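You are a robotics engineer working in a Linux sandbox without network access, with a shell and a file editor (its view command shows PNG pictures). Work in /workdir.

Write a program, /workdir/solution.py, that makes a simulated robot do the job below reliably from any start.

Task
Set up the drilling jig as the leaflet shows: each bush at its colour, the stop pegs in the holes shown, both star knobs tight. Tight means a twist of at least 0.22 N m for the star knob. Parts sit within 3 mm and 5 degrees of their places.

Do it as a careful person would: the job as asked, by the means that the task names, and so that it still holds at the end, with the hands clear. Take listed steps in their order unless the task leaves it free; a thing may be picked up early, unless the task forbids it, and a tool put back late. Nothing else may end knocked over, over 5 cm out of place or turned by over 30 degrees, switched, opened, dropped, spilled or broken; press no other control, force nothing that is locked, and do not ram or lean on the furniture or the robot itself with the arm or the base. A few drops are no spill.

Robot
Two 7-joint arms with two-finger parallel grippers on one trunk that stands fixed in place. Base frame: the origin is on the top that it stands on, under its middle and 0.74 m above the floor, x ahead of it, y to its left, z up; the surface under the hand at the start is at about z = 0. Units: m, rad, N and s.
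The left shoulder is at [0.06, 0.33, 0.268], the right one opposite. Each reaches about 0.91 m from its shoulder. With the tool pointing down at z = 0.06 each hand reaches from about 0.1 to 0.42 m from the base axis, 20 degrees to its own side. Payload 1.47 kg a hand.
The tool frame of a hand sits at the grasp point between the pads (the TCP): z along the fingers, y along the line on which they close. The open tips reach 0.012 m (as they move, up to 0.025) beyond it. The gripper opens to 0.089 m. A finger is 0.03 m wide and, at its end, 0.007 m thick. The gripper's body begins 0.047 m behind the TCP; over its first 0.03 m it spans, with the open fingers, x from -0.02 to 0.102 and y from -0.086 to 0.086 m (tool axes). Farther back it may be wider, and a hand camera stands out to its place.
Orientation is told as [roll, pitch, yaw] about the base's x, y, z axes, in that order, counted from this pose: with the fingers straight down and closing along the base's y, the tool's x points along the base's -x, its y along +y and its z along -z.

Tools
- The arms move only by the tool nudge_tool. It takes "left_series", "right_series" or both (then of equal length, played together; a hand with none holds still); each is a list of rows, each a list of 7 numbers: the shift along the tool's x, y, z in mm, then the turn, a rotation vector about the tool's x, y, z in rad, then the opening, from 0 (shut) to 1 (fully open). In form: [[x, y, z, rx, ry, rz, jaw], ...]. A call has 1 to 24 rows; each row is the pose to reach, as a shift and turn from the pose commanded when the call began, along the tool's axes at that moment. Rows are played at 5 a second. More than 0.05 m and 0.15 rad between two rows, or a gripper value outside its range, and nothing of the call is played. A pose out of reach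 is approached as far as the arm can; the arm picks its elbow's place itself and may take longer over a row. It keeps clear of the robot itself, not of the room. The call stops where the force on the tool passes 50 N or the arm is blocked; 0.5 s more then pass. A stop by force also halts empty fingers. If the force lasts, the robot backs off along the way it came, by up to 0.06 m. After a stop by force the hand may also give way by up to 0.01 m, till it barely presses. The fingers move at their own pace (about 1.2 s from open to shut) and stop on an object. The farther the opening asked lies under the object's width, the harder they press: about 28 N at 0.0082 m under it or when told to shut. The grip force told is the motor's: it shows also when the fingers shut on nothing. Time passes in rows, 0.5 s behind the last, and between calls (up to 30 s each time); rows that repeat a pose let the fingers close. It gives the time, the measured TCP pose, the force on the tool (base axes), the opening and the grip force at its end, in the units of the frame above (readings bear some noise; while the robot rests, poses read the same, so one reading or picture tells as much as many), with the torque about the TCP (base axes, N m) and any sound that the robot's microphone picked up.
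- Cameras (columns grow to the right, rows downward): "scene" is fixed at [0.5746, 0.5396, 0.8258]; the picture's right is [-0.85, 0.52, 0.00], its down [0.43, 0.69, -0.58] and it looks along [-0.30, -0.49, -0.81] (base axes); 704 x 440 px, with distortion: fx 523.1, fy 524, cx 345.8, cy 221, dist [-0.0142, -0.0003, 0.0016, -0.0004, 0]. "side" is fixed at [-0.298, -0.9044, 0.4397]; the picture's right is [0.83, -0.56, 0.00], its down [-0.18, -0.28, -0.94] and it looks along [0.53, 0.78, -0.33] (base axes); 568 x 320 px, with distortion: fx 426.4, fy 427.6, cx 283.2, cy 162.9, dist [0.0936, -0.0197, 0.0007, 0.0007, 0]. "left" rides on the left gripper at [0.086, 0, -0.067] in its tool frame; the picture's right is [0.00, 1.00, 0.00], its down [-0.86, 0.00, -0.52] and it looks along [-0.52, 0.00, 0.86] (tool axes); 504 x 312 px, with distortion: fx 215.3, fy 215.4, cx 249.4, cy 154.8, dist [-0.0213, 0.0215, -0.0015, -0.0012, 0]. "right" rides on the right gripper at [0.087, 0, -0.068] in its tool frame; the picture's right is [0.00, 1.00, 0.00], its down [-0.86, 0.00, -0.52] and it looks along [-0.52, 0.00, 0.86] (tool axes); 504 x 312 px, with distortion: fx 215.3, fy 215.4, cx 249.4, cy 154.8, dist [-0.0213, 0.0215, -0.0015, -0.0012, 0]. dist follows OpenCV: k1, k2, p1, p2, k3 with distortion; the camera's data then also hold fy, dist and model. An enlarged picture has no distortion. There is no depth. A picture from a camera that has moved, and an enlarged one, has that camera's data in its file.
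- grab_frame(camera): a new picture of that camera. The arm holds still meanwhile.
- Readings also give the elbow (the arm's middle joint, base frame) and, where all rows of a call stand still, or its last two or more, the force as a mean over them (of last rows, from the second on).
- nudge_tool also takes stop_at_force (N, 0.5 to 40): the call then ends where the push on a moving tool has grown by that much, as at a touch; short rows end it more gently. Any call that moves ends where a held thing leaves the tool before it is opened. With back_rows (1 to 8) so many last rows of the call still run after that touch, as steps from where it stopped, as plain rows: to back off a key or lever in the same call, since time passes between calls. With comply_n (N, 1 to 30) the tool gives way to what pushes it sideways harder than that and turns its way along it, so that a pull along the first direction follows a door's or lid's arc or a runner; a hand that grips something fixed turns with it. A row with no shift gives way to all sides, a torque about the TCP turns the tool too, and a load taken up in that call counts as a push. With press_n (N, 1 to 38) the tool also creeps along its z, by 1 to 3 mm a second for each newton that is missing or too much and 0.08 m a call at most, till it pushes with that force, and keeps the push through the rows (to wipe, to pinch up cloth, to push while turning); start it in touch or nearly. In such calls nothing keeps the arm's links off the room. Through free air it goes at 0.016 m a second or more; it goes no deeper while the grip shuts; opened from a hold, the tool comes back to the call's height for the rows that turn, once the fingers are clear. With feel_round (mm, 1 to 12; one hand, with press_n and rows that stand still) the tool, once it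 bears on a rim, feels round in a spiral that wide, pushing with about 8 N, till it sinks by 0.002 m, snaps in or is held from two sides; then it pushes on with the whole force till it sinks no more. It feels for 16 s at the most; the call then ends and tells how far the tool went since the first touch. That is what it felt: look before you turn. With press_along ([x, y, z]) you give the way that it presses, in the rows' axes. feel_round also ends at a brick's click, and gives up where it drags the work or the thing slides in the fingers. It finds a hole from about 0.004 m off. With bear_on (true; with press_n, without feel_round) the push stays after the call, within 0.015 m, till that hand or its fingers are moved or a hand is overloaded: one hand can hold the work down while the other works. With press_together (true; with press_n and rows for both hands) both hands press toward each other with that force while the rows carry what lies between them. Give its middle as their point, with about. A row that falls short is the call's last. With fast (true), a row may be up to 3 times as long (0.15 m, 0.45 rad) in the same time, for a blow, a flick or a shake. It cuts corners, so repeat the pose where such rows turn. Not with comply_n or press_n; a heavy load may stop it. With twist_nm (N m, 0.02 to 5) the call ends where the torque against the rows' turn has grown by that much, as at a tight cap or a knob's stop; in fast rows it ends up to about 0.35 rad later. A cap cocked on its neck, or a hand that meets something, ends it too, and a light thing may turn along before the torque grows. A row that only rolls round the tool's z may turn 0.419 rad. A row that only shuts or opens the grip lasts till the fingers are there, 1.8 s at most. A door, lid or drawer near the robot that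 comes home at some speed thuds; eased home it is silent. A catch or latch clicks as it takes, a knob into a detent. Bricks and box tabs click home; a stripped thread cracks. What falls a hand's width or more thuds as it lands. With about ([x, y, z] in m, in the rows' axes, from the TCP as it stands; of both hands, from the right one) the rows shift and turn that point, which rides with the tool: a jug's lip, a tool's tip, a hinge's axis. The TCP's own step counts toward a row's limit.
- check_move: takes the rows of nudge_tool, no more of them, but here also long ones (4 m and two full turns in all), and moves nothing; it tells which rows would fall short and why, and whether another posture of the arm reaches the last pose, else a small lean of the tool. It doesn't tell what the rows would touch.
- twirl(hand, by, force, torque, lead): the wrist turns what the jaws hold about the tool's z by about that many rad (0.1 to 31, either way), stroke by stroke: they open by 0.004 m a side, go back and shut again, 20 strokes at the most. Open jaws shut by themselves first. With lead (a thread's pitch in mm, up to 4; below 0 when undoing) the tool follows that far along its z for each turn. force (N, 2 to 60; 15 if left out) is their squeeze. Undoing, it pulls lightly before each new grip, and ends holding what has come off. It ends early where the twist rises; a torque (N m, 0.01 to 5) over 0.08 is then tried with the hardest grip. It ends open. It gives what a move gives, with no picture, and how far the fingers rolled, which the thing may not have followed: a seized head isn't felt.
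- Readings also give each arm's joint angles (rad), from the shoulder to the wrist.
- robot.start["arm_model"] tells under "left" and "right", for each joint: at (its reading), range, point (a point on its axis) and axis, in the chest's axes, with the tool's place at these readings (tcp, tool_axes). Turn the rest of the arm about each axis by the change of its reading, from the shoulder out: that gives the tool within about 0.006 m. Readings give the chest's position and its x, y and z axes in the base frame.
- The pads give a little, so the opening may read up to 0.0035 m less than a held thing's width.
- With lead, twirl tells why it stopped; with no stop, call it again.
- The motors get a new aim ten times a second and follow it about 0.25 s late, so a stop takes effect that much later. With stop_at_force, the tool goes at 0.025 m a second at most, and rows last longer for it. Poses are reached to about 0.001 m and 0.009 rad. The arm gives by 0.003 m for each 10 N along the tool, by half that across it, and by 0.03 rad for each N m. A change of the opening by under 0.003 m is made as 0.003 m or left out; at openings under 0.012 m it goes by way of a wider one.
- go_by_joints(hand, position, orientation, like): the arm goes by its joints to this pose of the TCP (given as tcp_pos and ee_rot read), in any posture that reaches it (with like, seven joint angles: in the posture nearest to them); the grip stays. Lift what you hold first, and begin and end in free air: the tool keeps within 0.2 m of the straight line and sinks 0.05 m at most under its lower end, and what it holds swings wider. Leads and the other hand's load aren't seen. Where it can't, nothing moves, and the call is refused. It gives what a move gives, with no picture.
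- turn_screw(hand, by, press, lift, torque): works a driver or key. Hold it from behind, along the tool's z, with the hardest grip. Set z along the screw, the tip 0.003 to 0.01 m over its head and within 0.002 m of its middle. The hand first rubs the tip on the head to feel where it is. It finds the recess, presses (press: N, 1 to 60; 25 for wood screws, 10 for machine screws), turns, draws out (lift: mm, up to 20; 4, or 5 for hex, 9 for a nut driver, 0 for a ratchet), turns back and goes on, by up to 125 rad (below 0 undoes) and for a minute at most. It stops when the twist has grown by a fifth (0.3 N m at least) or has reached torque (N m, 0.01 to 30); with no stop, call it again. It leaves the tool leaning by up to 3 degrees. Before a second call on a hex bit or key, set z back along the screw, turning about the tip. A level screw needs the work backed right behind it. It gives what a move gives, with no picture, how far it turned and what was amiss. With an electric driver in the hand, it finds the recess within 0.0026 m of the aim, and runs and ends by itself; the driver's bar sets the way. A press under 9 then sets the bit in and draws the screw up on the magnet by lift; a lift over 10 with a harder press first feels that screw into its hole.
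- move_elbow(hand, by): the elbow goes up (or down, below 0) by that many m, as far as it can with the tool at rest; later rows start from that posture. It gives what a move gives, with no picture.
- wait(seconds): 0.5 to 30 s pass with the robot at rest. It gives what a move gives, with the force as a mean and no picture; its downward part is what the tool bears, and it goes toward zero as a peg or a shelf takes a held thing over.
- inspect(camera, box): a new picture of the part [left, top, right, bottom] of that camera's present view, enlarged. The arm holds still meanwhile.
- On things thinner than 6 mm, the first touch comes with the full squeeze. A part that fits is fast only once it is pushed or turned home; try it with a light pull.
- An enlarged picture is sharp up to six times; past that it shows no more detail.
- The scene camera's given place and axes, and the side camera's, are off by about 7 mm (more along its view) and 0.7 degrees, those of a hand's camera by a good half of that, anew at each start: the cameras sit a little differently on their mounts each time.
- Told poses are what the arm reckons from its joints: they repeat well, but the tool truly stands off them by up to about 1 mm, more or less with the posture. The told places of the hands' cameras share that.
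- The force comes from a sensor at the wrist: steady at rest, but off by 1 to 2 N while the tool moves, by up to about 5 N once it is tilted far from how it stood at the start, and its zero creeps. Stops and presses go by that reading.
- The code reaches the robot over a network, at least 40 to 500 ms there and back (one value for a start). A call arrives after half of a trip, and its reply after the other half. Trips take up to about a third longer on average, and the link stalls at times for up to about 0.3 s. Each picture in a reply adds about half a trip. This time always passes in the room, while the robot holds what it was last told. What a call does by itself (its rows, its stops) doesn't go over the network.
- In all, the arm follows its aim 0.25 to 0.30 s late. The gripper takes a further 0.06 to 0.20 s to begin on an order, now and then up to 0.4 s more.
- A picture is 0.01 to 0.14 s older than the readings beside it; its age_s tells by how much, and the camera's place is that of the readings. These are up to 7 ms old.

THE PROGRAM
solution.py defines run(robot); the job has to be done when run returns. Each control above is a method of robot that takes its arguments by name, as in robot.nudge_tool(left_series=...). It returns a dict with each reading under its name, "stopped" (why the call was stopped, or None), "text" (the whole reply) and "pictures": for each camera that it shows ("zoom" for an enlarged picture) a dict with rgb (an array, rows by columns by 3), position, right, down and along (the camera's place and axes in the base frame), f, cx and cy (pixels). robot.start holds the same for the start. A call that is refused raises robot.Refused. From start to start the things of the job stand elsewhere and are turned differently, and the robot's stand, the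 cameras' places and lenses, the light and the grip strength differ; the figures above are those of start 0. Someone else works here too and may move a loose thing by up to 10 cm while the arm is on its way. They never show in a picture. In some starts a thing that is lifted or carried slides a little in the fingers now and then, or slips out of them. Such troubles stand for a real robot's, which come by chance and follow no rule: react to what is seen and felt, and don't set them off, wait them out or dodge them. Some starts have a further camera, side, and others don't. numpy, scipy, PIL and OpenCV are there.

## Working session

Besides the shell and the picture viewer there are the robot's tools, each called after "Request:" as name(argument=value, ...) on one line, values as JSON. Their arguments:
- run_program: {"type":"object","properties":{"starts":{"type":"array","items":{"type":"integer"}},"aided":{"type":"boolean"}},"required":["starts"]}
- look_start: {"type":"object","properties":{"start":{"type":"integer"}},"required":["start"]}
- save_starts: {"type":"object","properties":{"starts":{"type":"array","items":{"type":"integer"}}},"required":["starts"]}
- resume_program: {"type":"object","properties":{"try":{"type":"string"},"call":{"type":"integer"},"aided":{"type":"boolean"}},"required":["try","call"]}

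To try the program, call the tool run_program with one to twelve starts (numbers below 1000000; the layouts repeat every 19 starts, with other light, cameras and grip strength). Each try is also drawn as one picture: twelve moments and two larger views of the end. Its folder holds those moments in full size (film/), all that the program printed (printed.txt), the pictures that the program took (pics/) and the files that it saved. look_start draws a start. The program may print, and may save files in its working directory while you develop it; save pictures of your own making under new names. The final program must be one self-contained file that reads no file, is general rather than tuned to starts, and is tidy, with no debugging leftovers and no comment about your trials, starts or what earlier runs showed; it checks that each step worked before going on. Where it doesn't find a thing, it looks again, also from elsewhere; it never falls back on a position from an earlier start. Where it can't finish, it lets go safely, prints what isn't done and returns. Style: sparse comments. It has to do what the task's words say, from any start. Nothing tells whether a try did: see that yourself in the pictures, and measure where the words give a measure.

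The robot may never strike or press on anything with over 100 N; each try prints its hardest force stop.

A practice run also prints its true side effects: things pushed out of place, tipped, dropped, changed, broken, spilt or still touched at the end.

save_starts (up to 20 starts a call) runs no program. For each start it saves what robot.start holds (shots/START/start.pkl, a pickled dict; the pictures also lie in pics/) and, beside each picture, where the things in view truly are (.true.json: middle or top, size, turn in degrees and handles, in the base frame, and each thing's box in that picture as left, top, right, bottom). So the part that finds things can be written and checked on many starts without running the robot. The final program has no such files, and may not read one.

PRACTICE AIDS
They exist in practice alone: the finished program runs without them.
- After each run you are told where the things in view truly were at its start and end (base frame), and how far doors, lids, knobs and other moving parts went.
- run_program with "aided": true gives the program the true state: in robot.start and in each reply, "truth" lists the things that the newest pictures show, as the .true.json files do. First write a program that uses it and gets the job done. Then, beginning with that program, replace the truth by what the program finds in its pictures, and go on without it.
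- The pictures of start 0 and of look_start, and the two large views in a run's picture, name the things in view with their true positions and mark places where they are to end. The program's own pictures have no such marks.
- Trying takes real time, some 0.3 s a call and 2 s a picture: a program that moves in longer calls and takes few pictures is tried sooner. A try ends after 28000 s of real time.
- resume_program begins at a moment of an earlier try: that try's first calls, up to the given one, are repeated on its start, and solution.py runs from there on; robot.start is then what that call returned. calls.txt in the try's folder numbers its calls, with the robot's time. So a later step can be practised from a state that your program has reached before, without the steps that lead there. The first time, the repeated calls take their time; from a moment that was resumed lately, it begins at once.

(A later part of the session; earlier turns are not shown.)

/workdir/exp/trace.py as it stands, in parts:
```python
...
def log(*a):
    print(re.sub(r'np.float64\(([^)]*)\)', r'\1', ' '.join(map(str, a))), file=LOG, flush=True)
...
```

```bash
cd /workdir && cat exp/trace.py; cat src/50_grips.py; cat t26.py
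```

```text
import pickle, time, re
np.set_printoptions(precision=3, suppress=True, linewidth=220)
LOG = open('log.txt', 'a'); SHOTS = []; T0 = time.time(); NCALL = [0]
def log(*a):
    print(re.sub(r'np.float64\(([^)]*)\)', r'\1', ' '.join(map(str, a))), file=LOG, flush=True)
_call = Arm.call
def call(self, name, **kw):
    t = time.time()
    try:
        r = _call(self, name, **kw)
    except Trouble as e:
        log('   !! refused', name, e); raise
    NCALL[0] += 1
    opts = {k: v for k, v in kw.items() if not k.endswith('series') and k not in ('position', 'orientation', 'like', 'hand', 'camera', 'press_along')}
    head = f'   #{NCALL[0]} {self.side[0]} {name} {time.time() - t:.1f}s'
    if name == 'check_move':
        if 'fall short' in r['text']: log(head, r['text'][17:200])
    elif name not in ('inspect', 'grab_frame'):
        known = ('time_s', 'left_', 'right_', 'chest', 'left joints', 'right joints')
        extra = ' | '.join(l for l in r['text'].split('\n') if not l.startswith(known + ('head pan', 'stops so far'))).replace('; the commanded pose is now the measured one', ' [=meas]').replace("; the commanded pose now lies on the row's line, as far along as the tool got", ' [line]').replace('the force on the tool changed by as much as was asked', 'touch').replace('it sank and bears again, or is held from two sides', 'sank')
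        log(head, f"t={r.get('time_s')}", len(kw.get(self.side + '_series', [])), opts or '', 'p', self.T[:3, 3] * 1e3, 'F', self.force, 'gap %.1f' % (self.gap * 1e3), *(('q', self.q.round(2)) if name == 'go_by_joints' or 'twist_nm' in kw or 'reach' in extra else ()), extra)
    return r
Arm.call = call
_look = Arm.look
def look(self, *a, **k):
    v = _look(self, *a, **k)
    import sys
    f = sys._getframe(1)
    SHOTS.append(dict(tag=f'{f.f_back.f_code.co_name}.{f.f_code.co_name}', call=NCALL[0], hand=self.side, data=dict(rgb=v.rgb, position=v.told[:3, 3], right=v.told[:3, 0], down=v.told[:3, 1], along=v.told[:3, 2], f=v.f[0], fy=v.f[1], cx=v.centre[0], cy=v.centre[1], dist=v.dist),
                      T={self.side: v.tool}, gap={self.side: self.gap}, mount=self.mount.copy(), truth=self.state.get('truth'), hue=self.hue))
    log(f'   #{NCALL[0]} {self.side[0]} picture {len(SHOTS) - 1} {SHOTS[-1]["tag"]} zoom {v.f[0] / 215.3:.1f}')
    return v
Arm.look = look
def save_shots():
    pickle.dump(SHOTS, open('shots.pkl', 'wb')); pickle.dump(ERR, open('err.pkl', 'wb')); log('real time', time.time() - T0, 'cpu', time.process_time())

_aimed = Arm.aimed_at
def aimed_at(self, T, reply):
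    if not reply['stopped']: ERR.append((NCALL[0], self.side, (T[:3, 3] - self.aim[:3, 3]) * 1e3, (self.T[:3, 3] - T[:3, 3]) * 1e3, np.degrees(turn_of(self.T[:3, :3] @ T[:3, :3].T))))
    _aimed(self, T, reply)
ERR = []; Arm.aimed_at = aimed_at
def importable():
    import sys, types
    M = types.ModuleType(Arm.__module__); M.__dict__.update(globals()); sys.modules[Arm.__module__] = M
def checkpoint(obj, arms):
    importable()
    keep = [a.robot for a in arms]
    for a in arms: a.robot = None
    pickle.dump(obj, open(f'check_{NCALL[0]}.pkl', 'wb'))
    for a, r in zip(arms, keep): a.robot = r
    log('CHECKPOINT', NCALL[0])

TNAMES = {'pinned fence': ('fence', 18.5), 'riser block': ('riser', 15), 'guide bar': ('bar', 7), 'wide washer': ('washer', 1.25), 'star knob': ('knob', 12.5), 'brass stop peg': ('peg', 16), 'bush holder': ('holder', 11), **{c + ' drill bush': (c, 13.25) for c in BORES}}
def compare(room, start):
    seen = {(t['name'], tuple(t['centre'])): t for tr in [start.get('truth')] + [s['truth'] for s in SHOTS] for t in tr or []}
    for th in room.things:
        c = [(np.linalg.norm(d), d * 1e3, t['tilt']) for t in seen.values() if TNAMES.get(t['name'], (0,))[0] == th.kind for d in [apply(th.T, [0, 0, TNAMES[t['name']][1] * MM]) - t['centre']]]
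        if c:
            b = min(c, key=lambda x: x[0]); log('CMP', 'BAD' if b[0] > 0.003 or abs(b[2] - np.degrees(tilt_of(th.T))) > 5 else 'ok ', th.kind, round(th.score, 2), b[1], b[2], round(np.degrees(tilt_of(th.T))))
    log('CMP leaflet', [(t['centre'], t['yaw']) for t in seen.values() if t['name'] == 'leaflet'])

_run = run
def run(robot):
    try:
        _run(robot)
    finally:
        save_shots()
# ---------------------------------------------------------------- grips

# Per kind, in mm: width between the pads, height of the grip on the part, its usual and its least depth from the tips.
HOLDS = {'fence': (18, 27, 9, 4), 'riser': (36, 22, 12, 5), 'bar': (38, 7, 6, 4), 'washer': (24, 1.25, 3.25, 0.3),
         'knob': (35, 18.5, 9.5, 4), 'peg': (22, 23, 6.5, 3), **dict.fromkeys(BORES, (22, 20, 4.8, 3))}
TURNS = {'fence': 2, 'bar': 1, 'riser': 4, 'knob': 6}
# In mm above its seat: where a part first meets what it goes into or onto, and where the fingers may let go of it.
ENTRIES = {'riser': STUD_TOP - PLATE_TOP, 'bar': STUD_TOP - 48, 'washer': STUD_TOP - BAR_TOP,
           'knob': STUD_TOP - BAR_TOP - 2.5, **SHANKS}
EARLY = {'washer': 6, 'peg': 7, **dict.fromkeys(BORES, 7)}
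REGRIP_COST, PASS_COST = 1.6, 3.5


class Grip:
    """A tool pose in the part's frame. The part's point centre lies deep from the tips and across from the pads' middle."""

    def __init__(self, cost, width, R, centre, deep, across=0.0):
        self.cost, self.width = cost, width * MM
        self.T = pose(np.array(centre) * MM - R @ [across * MM, 0, tip_reach(self.width) - deep * MM], R)


def lean_of(grasp):
    """The angle between the tool's axis and the part's."""
    return np.pi - tilt_of(grasp)


def variants(kind, T):
    n = TURNS.get(kind, 24)
    return [T @ flat_pose(0, 0, 0, 2 * np.pi * k / n) for k in range(n)]


def upper_grips(kind):
    """Grips that leave the part's underside free."""
    width, height, usual, least = HOLDS[kind]
    leans = [0.0] + [s * lean for lean in (0.15, 0.3, 0.45, 0.65, 0.9) for s in (-1, 1)]
    offsets = {'riser': (0, -8, 8, -15, 15), 'fence': (0,), 'bar': (0,)}.get(kind, (0, -8, 8))
    yaws = {'fence': (np.pi / 2,), 'bar': (np.pi / 2, -np.pi / 2)}.get(kind, (0.0,))
    places = (0, -25, 25, -50, 50) if kind in ('fence', 'bar') else (0,)
    return [Grip(2 * abs(lean) + abs(across) / 35 + abs(along) / 45 + 0.4 * (deep < usual),
                 width, tool_down(yaw, lean), (0, along, height), deep, across)
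            for lean, across, yaw, along, deep in itertools.product(leans, offsets, yaws, places, (usual, least))]


def lower_grips(kind):
    """Grips on a part that has tipped, which leave its top free for the other hand."""
    if kind == 'fence':
        return [Grip(0.3 * abs(lean), width, R @ turn(Z * flip) @ turn(Y * lean), (0, along, height), deep)
                for width, R, height, deep in ((24, turn(Y * np.pi / 2) @ turn(Z * np.pi / 2), 25, 5), (18, turn(Z * np.pi / 2), 17, 5))
                for flip in (0, np.pi) for along in (-25, 25) for lean in (0, -0.3, 0.3)]
    if kind in ('bar', 'washer'):
        return []
    width, height, deep = (36, 7, 8) if kind == 'riser' else (16, 5, 5)
    grips = [Grip(0.0, width, turn(Y * lean), (0, 0, height), deep) for lean in (0, -0.3, 0.3)]
    return grips + [Grip(abs(lean - 1.45), width, tool_down(0, s * lean), (0, 0, height), deep, s * across)
                    for s in (-1, 1) for lean, across in ((1.34, 10), (1.57, 10), (1.9, 10), (2.2, 10))]


GRIPS = {kind: sorted(upper_grips(kind), key=lambda grip: grip.cost) for kind in HOLDS}
PASSES = {kind: lower_grips(kind) for kind in HOLDS}


def hand_room(T, gap, solids):
    """Free space round the hand at a pose and on its way there; the body counts as needing 5 mm more."""
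    fingers, least = finger_points(round(gap / MM)), 0.012
    for at in (T, backed(T, 0.02), backed(T, 0.05), shifted(T, Z * 0.02)):
        least = min(clearance(apply(at, fingers), solids, least), clearance(apply(at, HAND_POINTS), solids, least + 0.005) - 0.005)
        if least < 0:
            break
    return least


class Planner:
    """Chooses the arm, the grip and the places for a part."""

    def __init__(self, room):
        self.room, self.chance = room, np.random.default_rng(0)

    def stands(self, arm, poses, tool, gaps, without):
        """(cost, part's pose, opening) for those of the part's poses at which the arm can hold it so, best first."""
        room, likely, sure = self.room, [], []
        for T in poses:
            at = T @ tool
            _, radius, _, lean_x, lean_y, twist = arm.polar(at)
            lean = np.hypot(lean_x, lean_y)
            if abs(twist) < 2.7 and lean < 1.15 and radius < 0.76 and room.keeps_off_bases(arm, at) \
                    and min(apply(at, finger_points(round(gaps[0] / MM)))[:, 2].min() + 4.3 * MM, apply(at, HAND_POINTS)[:, 2].min()) > 5 * MM:
                likely.append((0.5 * lean + 0.1 * (twist / 2) ** 4 + 2 * max(0.0, radius - 0.45), T))
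        solids = [s for s in room.solids([without])[1:] if s.distance(poses[0][:3, 3]) < 0.3] if likely else []
        for least, T in sorted(likely, key=lambda option: option[0]) + [(np.inf, None)]:
            sure.sort(key=lambda option: option[0])
            while sure and sure[0][0] < least + 0.05:
                option = sure.pop(0)
                if all(room.posture(arm, backed(option[1] @ tool, by)) is not None for by in (0.0, 0.05)):
                    yield option
            if T is not None:
                free = [(hand_room(T @ tool, gap, solids), gap) for gap in gaps]
                sure += sorted((least + 1.2 * np.exp(-f / 0.002) + 30 * (max(gaps) - gap), T, gap) for f, gap in free if f > 0.7 * MM)[:1]

    def picks(self, arm, thing, grip, T=None):
        return self.stands(arm, variants(thing.kind, thing.T if T is None else T), grip.T,
                           (grip.width + 0.008, grip.width + 0.014), thing)

    def places(self, arm, thing, tool, width, T):
        return self.stands(arm, variants(thing.kind, T), tool, (width + 0.006,), thing)

    def seats(self, arm, thing, tool, width, goal):
        """Ways to put the part in its seat with this grasp. A knob has to be held squarely, to be turned."""
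        off_axis = np.hypot(*inv(tool)[:2, 3]) > 2.5 * MM and thing.kind == 'knob'
        if off_axis or lean_of(tool) > (0.05 if thing.kind == 'knob' else 0.52):
            return iter(())
        return self.places(arm, thing, tool, width, shifted(goal, Z * EARLY.get(thing.kind, 0) * MM))

    def plans(self, thing, goal, whim):
        """(arm, grip, part's pose, opening) to take a part by, best first; whim is how far chance may change their order."""
        found = []
        for grip in GRIPS[thing.kind]:
            if sum(plan[0] < grip.cost + 0.1 - whim for plan in found) >= 5:
                break
            for arm in self.room.arms:
                picks = list(itertools.islice(self.picks(arm, thing, grip), 2))
                if picks:
                    then = next(self.seats(arm, thing, grip.T, grip.width, goal), (REGRIP_COST,))[0]
                    found += [(grip.cost + cost + then, arm, grip, T, gap) for cost, T, gap in picks]
        for grip, arm in itertools.product(PASSES[thing.kind] * bool(tilt_of(thing.T) > 0.6), self.room.arms):
            for cost, T, gap in itertools.islice(self.picks(arm, thing, grip), 2):
                found.append((PASS_COST + grip.cost + cost, arm, grip, T, gap))
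        found.sort(key=lambda plan: plan[0] + whim * self.chance.random())
        log('plans', thing.kind, len(found), ' | '.join(f'{c:.2f} {a.side[0]} g{g.cost:.2f} lean{lean_of(g.T):.2f} gap{gap * 1e3:.0f} r{a.polar(T @ g.T)[1]:.3f} tw{a.polar(T @ g.T)[5]:.1f}' for c, a, g, T, gap in found[:3]))
        return [plan[1:] for plan in found]

    def resting_places(self, arm, goal):
        """Free places on the bench for the held part; with a goal, such as it can go straight there from."""
        thing, room = arm.held, self.room
        solids = room.solids()[1:]
        spots = grid((0.3, 0), 0.16, 0.52, 0.02).reshape(-1, 3)
        spots = spots[np.abs(spots[:, 1] - room.plate.T[1, 3]) < 0.53]
        free = np.min([s.distance(spots + Z * 0.005) for s in solids], axis=0) - min(thing.shape.radius, 0.03)
        cost = 30 * np.maximum(0.06 - free, 0) + np.linalg.norm(spots - arm.T[:3, 3], axis=1)
        for spot in spots[np.argsort(cost)[:360:3]]:
            for yaw in (0, 0.8, 1.6, 2.4) if thing.kind in ('fence', 'bar', 'riser') else (0,):
                T = flat_pose(*spot, yaw)
                if clearance(np.vstack([s.surface(0.01) for s in thing.solids(T)]), solids) < 0.02:
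                    continue
                place = next(self.places(arm, thing, inv(arm.grasp), arm.gap, T), None)
                if place and (goal is None or any(next(self.picks(other, thing, grip, place[1]), None)
                                                  and next(self.seats(other, thing, grip.T, grip.width, goal), None)
                                                  for grip in GRIPS[thing.kind][:8] for other in room.arms)):
                    yield place[1]

    def meetings(self, giver, taker):
        """(part's pose in the air, taker's tool in the part's frame, its width) for a hand-over."""
        thing, room, give = giver.held, self.room, inv(giver.grasp)
        hand = [s.moved(give) for s in HAND_BODY + finger_solids(giver.gap) + finger_solids(giver.gap + 0.012)]
        options = []
        for grip in GRIPS[thing.kind]:
            for T in variants(thing.kind, np.eye(4))[::3 if thing.kind in ROUND else 1] if lean_of(grip.T) < 0.01 else ():
                free = hand_room(T @ grip.T, grip.width + 0.012, hand)
                if free > 1.5 * MM:
                    options.append((0.5 * grip.cost + 2 * np.exp(-free / 0.005), T @ grip.T, grip.width))
        solids, across = room.solids(), unit(taker.base - giver.base)
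        for _, take, width in sorted(options, key=lambda option: option[0])[:8]:
            apart = unit(give[:3, 2] - take[:3, 2])
            down = unit(np.cross(apart, np.cross(give[:3, 2] + take[:3, 2] + 0.05 * give[:3, 0], apart)))
            for roll, point in itertools.product((0, -0.5, 0.5, 1.57, -1.57, 3.14), ((0.3, 0, 0.3), (0.36, 0, 0.38))):
                R = np.column_stack([across, -Z, np.cross(across, -Z)]) @ np.array([apart, down, np.cross(apart, down)])
                T = pose(point, turn(Y * roll) @ R)
                if all(clearance(apply(at, HAND_POINTS), solids) > 0.04 and room.posture(arm, at) is not None
                       for arm, tool in ((giver, give), (taker, take)) for at in (T @ tool, backed(T @ tool, 0.08))):
                    yield T, take, width
                    break
from lib import *
import pickle,sys,re
np.set_printoptions(precision=2,suppress=True,legacy='1.25',linewidth=200)
for r in sys.argv[1:]:
    S=pickle.load(open(r+'/shots.pkl','rb')); L=open(r+'/log.txt').read()
    for k in 'lr':
        A=[];B=[];rows=[]
        for m in re.finditer(r'#\d+ (\w) (\w+) .* p \[([^\]]*)\].*\n   #\d+ (\w) picture (\d+) (\S+)',L):
            if m[1]!=m[4] or m[1]!=k: continue
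            s=S[int(m[5])]; T=s['T'][s['hand']]; d=T[:3,3]*1e3-np.array(m[3].split(),float)
            h=np.arctan2(T[1,3]-(0.33 if k=='l' else -0.33),T[0,3]-0.06)
            A.append(np.hstack([np.eye(3),T[:3,:3],turn(Z*h)[:,:2]])); B.append(d); rows.append((int(m[5]),m[2][:5],m[6],d,T[:3,3]*1e3,np.degrees(yaw_of(T))))
        A=np.vstack(A);B=np.concatenate(B)
        for cols in (range(6),range(3,8),range(8)):
            x=np.linalg.lstsq(A[:,cols],B,rcond=1e-2)[0]; print(r[-2:],k,x,(B-A[:,cols]@x).reshape(-1,3).std(0))
        if k=='r':
            for row in rows[-12:]: print('   ',*row)
```

```bash
cd /workdir && cat > tm.py <<'E'
import re,sys,collections
for r in sys.argv[1:]:
    L=open(r+'/log.txt').read()
    d=collections.defaultdict(lambda:[0,0.0]); step='look'
    per=collections.OrderedDict()
    for l in L.split('\n'):
        m=re.match(r'STEP (\w+)',l)
        if m: step=m[1]
        m=re.match(r'   #\d+ \w (\w+) ([\d.]+)s',l)
        if m:
            d[m[1]][0]+=1; d[m[1]][1]+=float(m[2]); p=per.setdefault(step,[0,0.0,0]); p[0]+=1; p[1]+=float(m[2])
        if ' picture ' in l: per.setdefault(step,[0,0.0,0])[2]+=1
    print(r,{k:(v[0],round(v[1])) for k,v in d.items()}); print('  ',{k:(v[0],round(v[1]),v[2]) for k,v in per.items()}); print('  ',re.findall(r'real time.*',L))
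E
python3 tm.py runs/018_start99 runs/018_start97; grep -n "STEP knob\|STEP washer\|STEP red\|>> twist" runs/018_start99/log.txt | head -40
```

```text
runs/018_start99 {'nudge_tool': (727, 1583), 'go_by_joints': (109, 223), 'wait': (14, 16)}
   {'look': (67, 110, 49), 'fence': (22, 34, 5), 'riser': (61, 103, 13), 'bar': (21, 40, 5), 'washer': (62, 181, 14), 'knob': (235, 548, 16), 'red': (52, 141, 6), 'yellow': (49, 126, 6), 'green': (53, 153, 6), 'blue': (58, 174, 6), 'peg': (170, 211, 25)}
   ['real time 2006.5672318935394 cpu 86.660878277']
runs/018_start97 {'nudge_tool': (696, 1614), 'go_by_joints': (181, 322), 'wait': (10, 13)}
   {'look': (64, 101, 47), 'fence': (26, 39, 5), 'riser': (60, 103, 10), 'bar': (28, 50, 5), 'washer': (69, 248, 11), 'knob': (230, 509, 21), 'red': (46, 143, 6), 'yellow': (53, 142, 6), 'green': (54, 160, 6), 'blue': (175, 354, 87), 'peg': (82, 98, 12)}
   ['real time 2203.164656639099 cpu 101.926432256']
461:STEP washer (10, 100, 62.0) 0
502:STEP washer (10, -100, 62.0) 0
519:STEP washer (10, -100, 62.0) 1
568:STEP knob (10, 100, 64.5) 0
599:STEP knob (10, 100, 64.5) 1
668:>> twist 0.12 [-0.179  1.164 -1.166]
671:>> twist -0.04 [-0.17   1.088 -1.168]
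674:>> twist 0.17 [-0.063  1.112 -1.169]
677:>> twist 0.35 [-0.117  1.079 -1.17 ]
685:STEP knob (10, -100, 64.5) 0
720:STEP knob (10, -100, 64.5) 1
792:>> twist 0.08 [ 0.971 -0.029  1.534]
795:>> twist 0.25 [ 0.971 -0.045  1.434]
798:>> twist 0.28 [0.97  0.009 1.434]
801:>> twist 0.27 [ 0.971 -0.033  1.334]
810:>> twist 0.16 [-2.627  2.125  1.059]
813:>> twist 0.13 [-2.685  2.152  0.959]
816:>> twist 0.12 [-2.621  2.288  0.758]
819:>> twist 0.17 [-2.602  2.302  0.658]
828:>> twist 0.08 [-3.276 -0.074  0.562]
831:>> twist -0.01 [-3.217 -0.051  0.558]
834:>> twist 0.28 [-3.217 -0.03   0.558]
837:>> twist 0.1 [-3.216 -0.019  0.558]
845:>> twist 0.22 [-3.068 -0.011  0.362]
848:>> twist 0.15 [-3.013  0.07   0.358]
851:>> twist 0.03 [-3.046  0.065  0.36 ]
854:>> twist 0.0 [-3.074  0.085  0.262]
862:>> twist 0.53 [-2.693  0.043  0.158]
870:STEP red (0, 54, 0.5) 0
```

```bash
cd /workdir && sed -n 568,690p runs/018_start99/log.txt | cut -c1-260; sed -n 430,445p runs/018_start99/calls.txt | cut -c1-200
```

```text
STEP knob (10, 100, 64.5) 0
plans knob 24 0.12 l g0.00 lean0.00 gap49 r0.506 tw0.1 | 0.12 l g0.00 lean0.00 gap49 r0.506 tw-1.0 | 0.24 r g0.00 lean0.00 gap49 r0.261 tw0.2
   #352 l go_by_joints 1.3s t=527.5 0  p [ 240.8 -142.6  150. ] F [-1.1  0.4  0. ] gap 54.1 q [ 1.18  0.21  0.03  2.02 -0.01  0.92  0.1 ] 
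   #353 l nudge_tool 1.2s t=528.7 2  p [ 241.1 -142.   103.2] F [-0.6  0.1  0.4] gap 54.1 
   #355 l nudge_tool 0.8s t=530.1 2  p [ 241.1 -142.   103.4] F [-0.8  0.2  0.3] gap 69.1 
   #356 l picture 86 pick.look_again zoom 2.5
again knob 0.71 [0.873 0.541 0.   ] 0.9
   #357 l nudge_tool 2.7s t=534.1 8 {'stop_at_force': 5} p [ 241.6 -141.6   33.6] F [-0.7  0.3  0.4] gap 49.3 
   #358 l nudge_tool 2.0s t=535.7 2  p [ 241.7 -141.7   33.7] F [-0.5  0.3  0.5] gap 34.9 
   #359 l picture 87 pick.note_hold zoom 3.8
hold knob 0.64 [-1.493 -0.225 -0.056] [-0.164 -0.115  0.704]
   #360 l nudge_tool 2.7s t=537.5 3 {'stop_at_force': 35} p [ 241.7 -141.4   55.7] F [-0.9  0.5 -0.2] gap 34.9 
   #361 l nudge_tool 1.8s t=538.7 2  p [ 242.2 -141.5   95.5] F [-0.7  0.2 -0.4] gap 34.9 
   #363 l nudge_tool 1.9s t=540.0 2  p [ 242.3 -141.4  150. ] F [-0.7  0.1 -0.5] gap 34.9 
   #364 l go_by_joints 4.0s t=542.4 0  p [365.3 148.4 151.9] F [-1.   0.3 -0.2] gap 34.9 q [ 0.56 -0.27 -0.01  2.55 -0.02  0.87 -0.48] 
   #366 l picture 88 bring.has_slid zoom 2.7
held knob 0.72 [ 0.122 -0.016 -0.049] [0.053 0.101 0.083]
   #367 l picture 89 advance.bring zoom 1.6
base 0.97 [ 0.007 -0.311 -0.01 ] 0.08
   #368 l nudge_tool 2.6s t=544.7 1  p [365.  149.8 146.5] F [-0.7  0.2  0. ] gap 34.9 
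   #369 l nudge_tool 3.2s t=546.9 4 {'stop_at_force': 4} p [365.4 149.3 109.8] F [-0.5  0.1 -0.1] gap 34.9 
   #370 l nudge_tool 1.5s t=548.0 2  p [365.1 149.5 109.5] F [-0.6  0.1 -0.2] gap 34.9 
   #371 l nudge_tool 2.1s t=549.6 7 {'stop_at_force': 3} p [365.1 150.2 107.2] F [-0.8  0.3  0.1] gap 34.9 stopped in row 5 (left hand): touch [line]
>> probe knob [0.112 0.581 0.514] x err -0.44
   #372 l nudge_tool 2.8s t=551.3 5 {'twist_nm': 0.3} p [365.2 148.9 107.2] F [-0.2  0.1 -0.3] gap 34.9 q [ 0.69 -0.18 -0.15  2.61 -0.06  0.72 -2.04] 
   #373 l nudge_tool 2.5s t=553.2 6 {'stop_at_force': 4} p [364.8 149.2 113.3] F [-0.8  0.4 -0.1] gap 34.6 
TROUBLE the knob did not take the thread
   #374 l wait 1.5s t=554.6 0 {'seconds': 0.7} p [364.8 149.2 113.1] F [-0.8  0.2 -0.1] gap 34.6 
   #375 l nudge_tool 1.4s t=555.7 2  p [364.8 149.2 113.1] F [-0.8  0.2  0. ] gap 34.6 
   #376 l nudge_tool 5.1s t=559.5 8 {'stop_at_force': 25} p [364.9 149.  188.5] F [-0.8  0.3 -0.1] gap 34.6 
   #377 r wait 1.4s t=560.8 0 {'seconds': 0.7} p [ 199.7 -329.6  560.6] F [-0.6 -0.1 -0.3] gap 66.6 
STEP knob (10, 100, 64.5) 1
   #378 l go_by_joints 3.6s t=563.5 0  p [364.9 149.8 151.9] F [-1.   0.4  0.2] gap 34.6 q [ 0.55 -0.28 -0.01  2.56 -0.02  0.87 -0.48] 
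   #380 l picture 90 bring.has_slid zoom 2.7
held knob 0.71 [-0.075 -0.135 -0.492] [ 0.441 -0.002 -0.16 ]
   #381 l picture 91 advance.bring zoom 1.6
base 0.97 [ 0.229 -0.322 -0.025] 0.08
   #382 l nudge_tool 1.1s t=565.2 1  p [365.2 149.5 147. ] F [-0.7  0.4 -0.3] gap 34.6 
   #383 l nudge_tool 2.6s t=567.4 4 {'stop_at_force': 4} p [365.3 149.2 110.1] F [-0.6  0.3 -0.4] gap 34.6 
   #384 l nudge_tool 1.1s t=568.5 2  p [365.2 149.3 110.1] F [-0.8  0.2  0. ] gap 34.6 
   #385 l nudge_tool 2.0s t=570.4 7 {'stop_at_force': 3} p [365.4 150.5 104.7] F [ 0.1  2.7 -0.2] gap 34.6 stopped in row 6 (left hand): touch [line]
>> probe knob [ 0.181  0.893 -1.971] x err -0.67
   #386 l nudge_tool 2.6s t=572.1 5 {'twist_nm': 0.3} p [364.9 150.7 104.3] F [-2.5  4.2  1.3] gap 34.6 q [ 0.68 -0.18 -0.14  2.62 -0.06  0.7  -2.05] 
   #387 l nudge_tool 1.7s t=573.4 6 {'stop_at_force': 4} p [364.9 150.7 104.3] F [-1.2  0.7  0.1] gap 34.6 stopped in row 3 (left hand): touch [line]
   #388 l nudge_tool 1.2s t=574.3 1  p [364.9 150.7 104.3] F [-2.7  4.2  1.5] gap 34.6 
   #389 l nudge_tool 1.2s t=575.8 2  p [365.1 149.5 104.4] F [-0.6 -0.3  0.6] gap 46.7 
   #390 l nudge_tool 0.7s t=576.9 2  p [365.  150.6 104.4] F [-0.5  0.2  0.3] gap 46.7 
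   #391 l nudge_tool 2.0s t=580.0 12  p [364.5 150.3 104.6] F [-0.6  0.5  0.4] gap 46.7 
   #392 l nudge_tool 1.7s t=581.7 2  p [365.2 150.4 104.8] F [-0.2  0.5  0.5] gap 34.6 
   #393 l nudge_tool 1.7s t=582.8 2  p [365.2 150.4 104.8] F [-0.5  0.1  0.5] gap 34.6 
   #394 l nudge_tool 5.0s t=586.0 12 {'twist_nm': 0.32} p [365.2 150.9 103.9] F [-1.4  1.4  0.2] gap 34.6 q [ 0.61 -0.18 -0.08  2.63 -0.03  0.69 -2.03] 
   #395 l nudge_tool 1.5s t=587.5 2  p [365.4 150.8 103.9] F [-0.6  0.1  0.1] gap 46.7 
   #396 l nudge_tool 0.6s t=588.6 2  p [365.3 150.8 103.9] F [-0.5  0.1  0.2] gap 46.7 
   #397 l nudge_tool 1.9s t=591.8 12  p [365.3 150.9 104.4] F [-0.8  0.1  0.7] gap 46.7 
   #398 l nudge_tool 1.2s t=593.3 2  p [365.2 151.  103.6] F [-0.3 -0.2  0.1] gap 34.6 
   #399 l nudge_tool 1.0s t=594.4 2  p [365.2 151.  103.6] F [-0.6  0.6  0.2] gap 34.6 
   #400 l nudge_tool 4.0s t=597.5 12 {'twist_nm': 0.32} p [364.6 150.8 102.4] F [-2.3  1.7  0.6] gap 34.6 q [ 0.64 -0.18 -0.1   2.63 -0.04  0.68 -2.02] 
   #401 l nudge_tool 1.3s t=599.0 2  p [365.1 150.9 102.8] F [-0.7  0.1  0.1] gap 46.4 
   #402 l nudge_tool 0.8s t=600.1 2  p [365.1 151.  102.8] F [-0.7  0.   0.1] gap 46.4 
   #403 l nudge_tool 2.1s t=603.2 12  p [364.8 150.9 102.8] F [-1.1  0.   0.3] gap 46.4 
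   #404 l nudge_tool 1.5s t=604.7 2  p [365.1 151.3 102.8] F [-2.2 -0.1  0.9] gap 34.6 
   #405 l nudge_tool 1.4s t=605.8 2  p [365.1 151.3 102.8] F [-2.5 -0.2  0.7] gap 34.6 
   #406 l nudge_tool 5.1s t=609.0 12 {'twist_nm': 0.32} p [364.4 150.7 101.9] F [-5.1 -1.4  2. ] gap 34.6 q [ 0.67 -0.18 -0.14  2.63 -0.04  0.68 -2.01] 
   #407 l nudge_tool 1.4s t=610.5 2  p [365.3 151.4 101.6] F [-0.7 -0.2  0.3] gap 46.4 
   #408 l nudge_tool 0.7s t=611.6 2  p [365.2 151.4 101.7] F [-0.6 -0.1  0.3] gap 46.4 
   #409 l nudge_tool 2.1s t=614.7 12  p [365.5 150.7 102. ] F [-1.  -0.1  0.5] gap 46.4 
   #410 l nudge_tool 1.6s t=616.2 2  p [365.  150.5 102. ] F [ 0.8 -0.3  0.3] gap 34.6 
   #411 l nudge_tool 1.8s t=617.3 2  p [365.  150.5 101.9] F [ 1.  -0.1  0.4] gap 34.6 
   #412 l nudge_tool 5.1s t=620.4 12 {'twist_nm': 0.32} p [365.4 150.9 101.1] F [-0.9  0.6  0.2] gap 34.6 q [ 0.61 -0.17 -0.08  2.63 -0.03  0.68 -2.03] 
   #413 l nudge_tool 1.3s t=621.9 2  p [365.6 150.7 101. ] F [-0.8 -0.2  0.1] gap 46.4 
   #414 l nudge_tool 0.7s t=623.0 2  p [365.6 150.7 101. ] F [-0.6 -0.1  0.3] gap 46.4 
   #415 l nudge_tool 2.1s t=626.2 12  p [365.7 150.4 101.6] F [-0.8  0.4  0.4] gap 46.4 
   #416 l nudge_tool 1.8s t=628.0 2  p [365.2 150.1 101.7] F [-2.  -0.1  0.5] gap 34.6 
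   #417 l nudge_tool 1.6s t=629.1 2  p [365.2 150.1 101.7] F [-2.4 -0.1  0.4] gap 34.9 
   #418 l nudge_tool 6.0s t=632.3 12 {'twist_nm': 0.32} p [365.5 150.9 100.6] F [-1.6  1.2  0.1] gap 34.6 q [ 0.62 -0.17 -0.09  2.63 -0.03  0.68 -2.02] 
   #419 l nudge_tool 1.5s t=633.8 2  p [365.7 150.8 100.6] F [-0.8  0.   0.4] gap 46.7 
   #420 l nudge_tool 0.7s t=634.9 2  p [365.6 150.8 100.6] F [-1.  -0.1  0.3] gap 46.7 
   #421 l nudge_tool 2.2s t=638.0 12  p [365.6 151.  100.2] F [-0.8  0.1  0.4] gap 46.7 
   #422 l nudge_tool 1.9s t=639.7 2  p [365.4 150.9 100.2] F [-1.3  0.1  0.9] gap 34.6 
   #423 l nudge_tool 1.6s t=640.8 2  p [365.4 150.9 100.2] F [-1.6  0.1  0.8] gap 34.6 
   #424 l nudge_tool 5.5s t=643.9 12 {'twist_nm': 0.32} p [364.7 150.7  99.5] F [-4.4  1.4  1.2] gap 34.6 q [ 0.67 -0.17 -0.14  2.64 -0.04  0.67 -2.01] 
   #425 l nudge_tool 2.2s t=645.8 2  p [364.6 150.7  99.5] F [-0.9  0.   0.2] gap 46.4 
   #426 l nudge_tool 0.8s t=646.9 2  p [366.1 151.5  99.3] F [-0.5  0.1  0.1] gap 46.4 
   #427 l nudge_tool 2.3s t=650.0 12  p [366.4 150.5  99.5] F [-0.9  0.3  0. ] gap 46.4 
   #428 l nudge_tool 2.6s t=651.8 2  p [365.6 150.6  99.8] F [-3.1 -0.7  1. ] gap 34.9 
   #429 l nudge_tool 1.9s t=652.9 2  p [365.5 150.6  99.8] F [-1.5  0.3  0.7] gap 34.9 
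   #430 l nudge_tool 5.8s t=656.0 12 {'twist_nm': 0.32} p [364.9 150.5  98.8] F [-2.3 -1.6  0.3] gap 34.6 q [ 0.6  -0.16 -0.06  2.62 -0.04  0.69 -1.99] 
   #431 l nudge_tool 1.5s t=657.5 2  p [365.1 151.5  98.7] F [-0.8  0.3  0.6] gap 46.7 
   #432 l nudge_tool 0.7s t=658.6 2  p [366.1 150.6  98.7] F [-0.8  0.3  0.6] gap 46.7 
   #433 l nudge_tool 2.1s t=661.8 12  p [365.8 151.1  98.7] F [-0.9  0.4  0. ] gap 46.7 
   #434 l nudge_tool 2.0s t=663.5 2  p [365.5 150.6  98.9] F [-2.5  0.   0.6] gap 34.6 
   #435 l nudge_tool 1.9s t=664.6 2  p [365.5 150.6  98.9] F [-2.6 -0.2  0.5] gap 34.6 
   #436 l nudge_tool 5.3s t=667.7 12 {'twist_nm': 0.32} p [365.1 150.6  97.5] F [-3.2  1.1  0.5] gap 34.6 q [ 0.62 -0.15 -0.08  2.62 -0.04  0.68 -1.99] 
   #437 l nudge_tool 1.4s t=669.2 2  p [365.2 150.5  97.5] F [-1.1  0.1 -0.1] gap 46.7 
   #438 l nudge_tool 0.7s t=670.3 2  p [365.2 150.5  97.5] F [-1.   0.2 -0.1] gap 46.7 
   #439 l nudge_tool 2.1s t=673.5 12  p [365.6 150.3  97.8] F [-1.   0.2  0.3] gap 46.7 
   #440 l nudge_tool 2.1s t=675.0 2  p [365.3 150.3  97.7] F [-1.6  0.   0.2] gap 34.6 
   #441 l nudge_tool 1.8s t=676.1 2  p [365.3 150.3  97.7] F [-1.8  0.   0.4] gap 34.6 
   #442 l nudge_tool 7.2s t=678.6 12 {'twist_nm': 0.32} p [365.3 150.5  97. ] F [-0.3  1.   0.2] gap 34.6 q [ 0.52 -0.14  0.02  2.62 -0.02  0.69 -0.51] stopped in row 10 (left hand): the torque grew by the amount asked [=meas]
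   #443 l nudge_tool 5.8s t=679.9 3  p [365.2 150.5  97. ] F [-0.3 -1.2  0.2] gap 34.6 
>> twist 0.12 [-0.179  1.164 -1.166]
   #444 l nudge_tool 4.5s t=680.9 4 {'twist_nm': 0.2} p [365.2 150.5  97. ] F [-0.3 -0.1  0.2] gap 34.6 q [ 0.52 -0.15  0.02  2.62 -0.02  0.69 -0.52] stopped in row 2 (left hand): the torque grew by the amount asked [=meas]
   #445 l nudge_tool 5.9s t=682.2 3  p [365.2 150.5  97. ] F [-0.3  0.6  0.4] gap 34.6 
>> twist -0.04 [-0.17   1.088 -1.168]
   #446 l nudge_tool 4.5s t=683.2 4 {'twist_nm': 0.36} p [365.2 150.6  97. ] F [-2.2  0.9  1.5] gap 34.6 q [ 0.52 -0.15  0.02  2.62 -0.02  0.69 -0.52] stopped in row 2 (left hand): the torque grew by the amount asked [=meas]
   #447 l nudge_tool 5.5s t=684.5 3  p [365.3 150.6  97. ] F [-0.2  0.7  0.4] gap 34.6 
>> twist 0.17 [-0.063  1.112 -1.169]
   #448 l nudge_tool 4.8s t=685.5 4 {'twist_nm': 0.15} p [365.3 150.6  97. ] F [-1.3 -0.3  0.7] gap 34.6 q [ 0.52 -0.15  0.02  2.62 -0.01  0.69 -0.53] stopped in row 2 (left hand): the torque grew by the amount asked [=meas]
   #449 l nudge_tool 5.6s t=686.8 3  p [365.3 150.6  97. ] F [-1.8  0.2  0.9] gap 34.6 
>> twist 0.35 [-0.117  1.079 -1.17 ]
   #450 l nudge_tool 3.2s t=688.3 2  p [365.5 150.6  97.3] F [-1.3  0.2  0.5] gap 46.4 
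   #451 l nudge_tool 1.2s t=690.2 3 {'stop_at_force': 6} p [365.3 150.6 127.4] F [-0.9  0.   0.4] gap 46.4 
   #452 l nudge_tool 0.6s t=691.1 1  p [365.2 149.6 166.9] F [-1.3 -0.3  0.3] gap 46.4 
   #453 l nudge_tool 0.9s t=692.6 2  p [365.6 149.4 167. ] F [-1.1 -0.1  0.5] gap 69.4 
   #454 l picture 92 settle.find_in_seat zoom 2.1
base 0.97 [ 0.175 -0.227 -0.012] 0.07
>> seen knob 0.72 0.94 [ 0.134 -0.07   0.867] 0.5 -4.6
STEP knob (10, -100, 64.5) 0
plans knob 24 0.01 r g0.00 lean0.00 gap49 r0.219 tw-0.4 | 0.01 r g0.00 lean0.00 gap49 r0.219 tw0.6 | 0.36 l g0.00 lean0.00 gap49 r0.587 tw0.3
   #455 l go_by_joints 1.9s t=695.7 0  p [199.9 330.  560.4] F [-0.9  0.2 -0.1] gap 69.4 q [ 0.02 -0.7  -0.    1.56 -0.    2.27  0.01] 
   #456 r go_by_joints 1.6s t=698.2 0  p [ 252.2 -224.5  149.6] F [-0.5 -0.2 -0.6] gap 66.6 q [ 0.5  -0.89  0.    2.96  0.    1.07  0.41] 
   #457 r nudge_tool 0.6s t=699.3 2  p [ 251.4 -224.8  103.4] F [-0.7 -0.3 -0.6] gap 66.6 
   #459 r nudge_tool 0.8s t=700.5 2  p [ 251.3 -224.8  103.2] F [-0.6 -0.1 -0.5] gap 69.1 
430 656.0 s nudge_tool
431 657.5 s nudge_tool
432 658.6 s nudge_tool
433 661.8 s nudge_tool
434 663.5 s nudge_tool
435 664.6 s nudge_tool
436 667.7 s nudge_tool
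437 669.2 s nudge_tool
438 670.3 s nudge_tool
439 673.5 s nudge_tool
440 675.0 s nudge_tool
441 676.1 s nudge_tool
442 678.6 s nudge_tool
443 679.9 s nudge_tool
444 680.9 s nudge_tool
445 682.2 s nudge_tool
```

```bash
cd /workdir && ls exp; head -30 exp/e6r.py; cat runs/018_start99/printed.txt | tail -30; ls runs/018_start99
```

```text
base.py
e1.py
e2.py
e3.py
e4.py
e5.py
e6.py
e6r.py
e7.py
e8.py
e9.py
old_handle.py
trace.py

def run(robot):
    import re, types
    log(list(robot.start), list(robot.start.get('pictures', {})))
    pic = robot.grab_frame(camera='right')['pictures']['right']
    for n in (23, 42, 61):
        st = pickle.load(open(f'/workdir/shots/{n}/start.pkl', 'rb'))
        if abs(st['pictures']['right']['cx'] - pic['cx']) < 1e-6 and abs(st['pictures']['right']['f'] - pic['f']) < 1e-6: break
    log('start', n)
    room = Room(types.SimpleNamespace(start=st)); H = Hands(room); L, R = room.arms
    L.state.update({k: v for k, v in robot.start.items() if k != 'pictures'})
    for arm in room.arms: arm.robot = robot; arm.aim = arm.T
    line = [l for l in open(f'/workdir/runs/011_start{n}/log.txt') if l.startswith('calibrated right')][0]
    v = np.array([float(x) for x in re.findall(r'-?\d+\.\d*', line)])
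    R.mount = pose(v[:3] * MM, turn(np.radians(v[3:6]))); R.opening = R.gap
    room.plate = Thing('plate', flat_pose(*v[6:9] * MM, np.radians(v[9]))); room.things.append(room.plate)
    from_truth(room, [t for t in st['truth'] if 'bush' in t['name'] or t['name'] == 'leaflet'] if 'truth' in st else [])
    if not room.leaflet is not None:
        from_truth(room, [t for t in pickle.load(open('/workdir/runs/011_start23/shots.pkl', 'rb'))[0]['truth'] if t['name'] == 'leaflet'] + [dict(name=c + ' drill bush', centre=p, yaw=0) for c, p in dict(red=[0.514, -0.281, 0.013], yellow=[0.398, -0.196, 0.022], green=[0.398, -0.275, 0.022], blue=[0.482, -0.178, 0.013]).items()] + [dict(name='bush holder', centre=[0.422, -0.255, 0.011], yaw=-90)])
    at = lambda x, y, z: room.plate.T @ pose(np.array([x, y, z]) * MM)
    bar = Thing('bar', at(10, 0, 48)); room.things += [bar] + [Thing('knob', at(*s, 64.5)) for s in STUDS]
    get = lambda k: [t for t in room.things if t.kind == k]
    try:
        for i, (c, h) in enumerate(zip(BORES, BUSH_HOLES)):
            bush_trials(room, H, R, get(c)[0], bar.T @ pose(np.array([*h, 0.5]) * MM), bar, [i, (i + 1) % 4])
    except Trouble as e:
        log('TROUBLE', e)
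    finally:
        save_shots()
Trying again: the fingers missed the riser block.
Trying again: the left arm was stopped on its way: stopped (left hand): the held thing left the tool; the commanded pose is now the measured one.
Trying again: the knob did not take the thread.
Trying again: the knob did not take the thread.
Trying again: the stop peg did not find its way in.
Trying again: the stop peg did not find its way in.
Trying again: the stop peg did not find its way in.
The jig is set up.
calls.txt
err.pkl
film
film.png
log.txt
pics
printed.txt
shots.pkl
solution.py
```

```bash
cd /workdir && cat > solution.py <<'E'
import numpy as np
np.set_printoptions(precision=3, suppress=True, linewidth=200)
LOG = open('log.txt', 'a')
def log(*a): print(*a, file=LOG, flush=True)
known = ('time_s', 'left_', 'right_', 'chest', 'left joints', 'right joints', 'head pan', 'stops so far')
def run(robot):
    S = 'left'
    def show(tag, r):
        extra = ' | '.join(l for l in r['text'].split('\n') if not l.startswith(known))
        log(tag, 'yaw %.3f' % r[S + '_ee_rot'][2], 'z %.1f' % (r[S + '_tcp_pos'][2] * 1e3), 'F', np.array(r[S + '_contact_force']), 'M', np.array(r[S + '_ft_torque']), 'gap %.1f' % (r[S + '_finger_gap'] * 1e3), 'grip', r[S + '_grip_force'], extra)
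        return r
    def roll(by, jaw=0.0, n=None, pitch=0.0, still=0, **o):
        n = n or int(abs(by) / 0.36) + 1
        rows = [[0, 0, pitch * a / 6.283, 0, 0, float(a), jaw] for a in np.linspace(0, by, n + 1)[1:]]
        return show(f'roll {by:.3f} {o}', robot.nudge_tool(**{S + '_series': rows + [rows[-1]] * still}, **o))
    def knob():
        r = robot.grab_frame(camera=S)
        log('   truth', [(t['centre'], t['yaw'], {k: v for k, v in t.items() if k not in ('name', 'centre', 'yaw', 'size', 'box')}) for t in r.get('truth', []) if 'knob' in t['name'] and t['centre'][2] > 0.06])
    show('start', robot.start); knob()
    roll(2.4, pitch=1.25, twist_nm=0.1)
    roll(0.9, n=12, pitch=1.25, twist_nm=0.06); knob()
    for i in range(8):
        roll(0.012, still=2)
        show('   wait', robot.wait(seconds=0.5))
    knob()
    roll(0, jaw=0.53, still=1); knob()
    roll(-2.094 - 0.09, jaw=0.53)
    show('twirl', robot.twirl(hand=S, by=1.5, force=40, torque=0.35, lead=1.25)); knob()
    show('twirl', robot.twirl(hand=S, by=1.5, force=40, torque=0.6, lead=1.25)); knob()
    roll(0, still=1)
    for i in range(8):
        roll(-0.012, still=2)
    knob()
    roll(-0.3, still=2); knob()
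    roll(0, jaw=0.53, still=1)
    show('twirl', robot.twirl(hand=S, by=1.5, force=40, torque=0.35, lead=1.25)); knob()
E
echo ok
```

```text
ok
```

Request:
resume_program(try="018_start99", call=441, aided=true)

```text
start 99: the program ran to its end; ended at 761 s after 43 calls; force stops 0; side effects: none; picture: runs/019_start99/film.png
truly, at the start (base frame, m): pinned fence middle [0.236, -0.424, 0.019], turned -86.0 degrees; red drill bush middle [0.514, -0.281, 0.013], turned 153.0 degrees; yellow drill bush middle [0.398, -0.196, 0.022], turned 117.0 degrees; green drill bush middle [0.398, -0.275, 0.022], turned -90.0 degrees; blue drill bush middle [0.482, -0.178, 0.013], turned 72.0 degrees; guide bar middle [0.437, 0.304, 0.027], turned -84.0 degrees; riser block middle [0.298, 0.442, 0.015], turned 164.0 degrees; wide washer middle [0.288, 0.333, 0.023], turned -107.0 degrees; brass stop peg middle [0.539, -0.425, 0.016], turned 8.0 degrees; riser block middle [0.138, 0.051, 0.015], turned -70.0 degrees; wide washer middle [0.275, 0.287, 0.023], turned -107.0 degrees; brass stop peg middle [0.569, -0.325, 0.016], turned 87.0 degrees; star knob middle [0.241, -0.142, 0.013], turned -128.0 degrees; star knob middle [0.252, -0.224, 0.013], turned -59.0 degrees; bush holder middle [0.422, -0.255, 0.011], turned -90.0 degrees; leaflet middle [0.62, 0.022, 0.133], turned -93.0 degrees
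truly, at the end (base frame, m): pinned fence middle [0.387, 0.05, 0.024], turned 90.0 degrees; red drill bush middle [0.514, -0.281, 0.013], turned 153.0 degrees; yellow drill bush middle [0.398, -0.196, 0.022], turned 117.0 degrees; green drill bush middle [0.398, -0.275, 0.022], turned -90.0 degrees; blue drill bush middle [0.482, -0.178, 0.013], turned 72.0 degrees; guide bar middle [0.365, 0.05, 0.055], turned -90.0 degrees; riser block middle [0.365, -0.05, 0.033], turned 90.0 degrees; wide washer middle [0.365, -0.05, 0.063], turned -158.0 degrees; brass stop peg middle [0.539, -0.425, 0.016], turned 8.0 degrees; riser block middle [0.365, 0.15, 0.033], turned 0.0 degrees; wide washer middle [0.365, 0.15, 0.063], turned -137.0 degrees; brass stop peg middle [0.569, -0.325, 0.016], turned 87.0 degrees; star knob middle [0.365, 0.15, 0.077], turned -115.0 degrees; star knob middle [0.252, -0.224, 0.013], turned -59.0 degrees; bar rest middle [0.437, 0.304, 0.01], turned -84.0 degrees; washer holder middle [0.281, 0.309, 0.013], turned -107.0 degrees
```

```bash
cd /workdir; cat runs/019_start99/log.txt | cut -c1-330
```

```text
start yaw -1.511 z 97.9 F [-1.8  0.   0.4] M [-0.02 -0.17  0.04] gap 34.6 grip 28.2 
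   truth [([0.365, 0.15, 0.077], 33.0, {'tilt': 0, 'foot_top_z': [0.065, 0.09]})]
roll 2.400 {'twist_nm': 0.1} yaw 2.375 z 97.4 F [-1.1  0.6  0.1] M [ 0.02 -0.1   0.08] gap 34.6 grip 28.0 stopped in row 7 (left hand): the torque grew by the amount asked; the commanded pose is now the measured one
roll 0.900 {'twist_nm': 0.06} yaw 2.367 z 97.3 F [-2.2  0.4  0.7] M [-0.29 -0.25 -0.15] gap 34.6 grip 28.1 stopped in row 2 (left hand): the torque grew by the amount asked; the commanded pose is now the measured one
   truth [([0.365, 0.15, 0.077], -105.0, {'tilt': 0, 'foot_top_z': [0.064, 0.09]})]
roll 0.012 {} yaw 2.363 z 97.3 F [ 1.3 -2.   0.4] M [0.18 0.22 0.  ] gap 34.6 grip 27.7 
   wait yaw 2.362 z 97.3 F [ 2.6 -1.9 -0.1] M [-0.04  0.11  0.04] gap 34.6 grip 27.5 
roll 0.012 {} yaw 2.352 z 97.3 F [ 1.  -1.1  0.2] M [ 0.24  0.22 -0.02] gap 34.6 grip 27.9 
   wait yaw 2.351 z 97.3 F [ 2.  -2.   0.4] M [ 0.01 -0.02  0.03] gap 34.6 grip 28.1 
roll 0.012 {} yaw 2.335 z 97.3 F [-2.6  1.5  3.4] M [0.17 0.02 0.16] gap 34.6 grip 28.2 
   wait yaw 2.335 z 97.3 F [ 1.3 -1.3  0.1] M [-0.11 -0.15  0.02] gap 34.6 grip 27.7 
roll 0.012 {} yaw 2.330 z 97.3 F [-2.4  1.7  3.6] M [0.11 0.16 0.11] gap 34.6 grip 28.2 
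   wait yaw 2.326 z 97.3 F [ 0.6 -0.8  0.4] M [-0.26 -0.3   0.08] gap 34.6 grip 28.0 
roll 0.012 {} yaw 2.320 z 97.2 F [-0.4  0.5  0.9] M [0.17 0.16 0.18] gap 34.6 grip 28.1 
   wait yaw 2.318 z 97.2 F [-3.7  2.   3.8] M [-0.01 -0.03  0.18] gap 34.6 grip 28.1 
roll 0.012 {} yaw 2.306 z 97.2 F [-3.8  1.9  2.3] M [-0.28 -0.41  0.15] gap 34.6 grip 28.2 
   wait yaw 2.304 z 97.2 F [-4.9  2.3  3.9] M [-0.17 -0.34  0.11] gap 34.6 grip 27.7 
roll 0.012 {} yaw 2.292 z 97.2 F [-1.   0.3  0.3] M [-0.35 -0.26  0.17] gap 34.6 grip 28.2 
   wait yaw 2.292 z 97.2 F [-2.7  2.2  3.3] M [-0.3  -0.05  0.1 ] gap 34.6 grip 28.6 
roll 0.012 {} yaw 2.279 z 97.2 F [-2.1  0.4  2.6] M [0.22 0.15 0.21] gap 34.9 grip 28.2 
   wait yaw 2.277 z 97.1 F [ 0.6 -0.5  0.2] M [0.21 0.28 0.12] gap 34.9 grip 27.7 
   truth [([0.365, 0.15, 0.077], -109.0, {'tilt': 0, 'foot_top_z': [0.064, 0.09]})]
roll 0.000 {} yaw 2.277 z 97.1 F [-1.  -0.2  0.1] M [ 0.04 -0.15  0.  ] gap 46.4 grip 0.2 
   truth [([0.365, 0.15, 0.077], -109.0, {'tilt': 0, 'foot_top_z': [0.064, 0.089]})]
roll -2.184 {} yaw -1.820 z 97.2 F [-0.9  0.5  0.1] M [-0.06 -0.12  0.01] gap 46.7 grip 0.0 
twirl yaw -2.009 z 97.1 F [-1.   0.1  0.2] M [ 0.02 -0.13  0.  ] gap 53.8 grip 0.0 fingers rolled: 0.017 | strokes: 2 | stopped: the twist at the wrist rose to the torque asked for
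   truth [([0.365, 0.15, 0.077], -116.0, {'tilt': 0, 'foot_top_z': [0.064, 0.089]})]
twirl yaw -2.181 z 96.7 F [-0.6 -0.3  0.3] M [ 0.07 -0.07  0.  ] gap 51.5 grip 0.1 fingers rolled: 0.0 | strokes: 2 | stopped: the twist at the wrist rose to the torque asked for
   truth [([0.365, 0.15, 0.077], -126.0, {'tilt': 0, 'foot_top_z': [0.064, 0.089]})]
roll 0.000 {} yaw -2.181 z 96.8 F [-1.   0.4  1.2] M [0.04 0.   0.07] gap 34.9 grip 27.9 
roll -0.012 {} yaw -2.180 z 96.7 F [ 1.7 -1.   0.1] M [-0.01 -0.43 -0.24] gap 34.9 grip 27.8 
roll -0.012 {} yaw -2.173 z 96.5 F [-3.3  1.6  1.7] M [-0.26 -0.64 -0.48] gap 34.9 grip 28.0 
roll -0.012 {} yaw -2.157 z 96.3 F [-5.2  2.4  4.8] M [-0.19 -0.44 -0.49] gap 34.9 grip 28.2 
roll -0.012 {} yaw -2.148 z 96.3 F [ 2.4 -1.8  0.1] M [ 0.16 -0.5  -0.38] gap 34.9 grip 27.9 
roll -0.012 {} yaw -2.131 z 96.3 F [-3.9  2.   1.9] M [-0.21 -0.29 -0.48] gap 34.9 grip 28.0 
roll -0.012 {} yaw -2.124 z 96.3 F [ 1.5 -0.1  0.8] M [ 0.2   0.44 -0.28] gap 34.9 grip 27.9 
roll -0.012 {} yaw -2.107 z 96.3 F [ 2.8 -0.9  0.2] M [ 0.22 -0.13 -0.33] gap 34.9 grip 27.8 
roll -0.012 {} yaw -2.098 z 96.3 F [ 3.8 -1.1  0.3] M [ 0.24  0.28 -0.26] gap 34.9 grip 28.3 
   truth [([0.365, 0.15, 0.077], -121.0, {'tilt': 0, 'foot_top_z': [0.064, 0.089]})]
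roll -0.300 {} yaw -1.786 z 96.3 F [ 0.  -0.3  0.2] M [ 0.    0.11 -0.06] gap 34.9 grip 27.9 
   truth [([0.365, 0.15, 0.077], -104.0, {'tilt': 0, 'foot_top_z': [0.064, 0.09]})]
roll 0.000 {} yaw -1.786 z 96.9 F [-0.9  0.   0.3] M [ 0.04 -0.12 -0.01] gap 46.7 grip 0.1 
twirl yaw -1.983 z 96.7 F [-0.7  0.1  0.4] M [ 0.01 -0.09  0.  ] gap 51.5 grip 0.0 fingers rolled: 0.175 | strokes: 2 | stopped: the twist at the wrist rose to the torque asked for
   truth [([0.365, 0.15, 0.077], -115.0, {'tilt': 0, 'foot_top_z': [0.064, 0.089]})]
```

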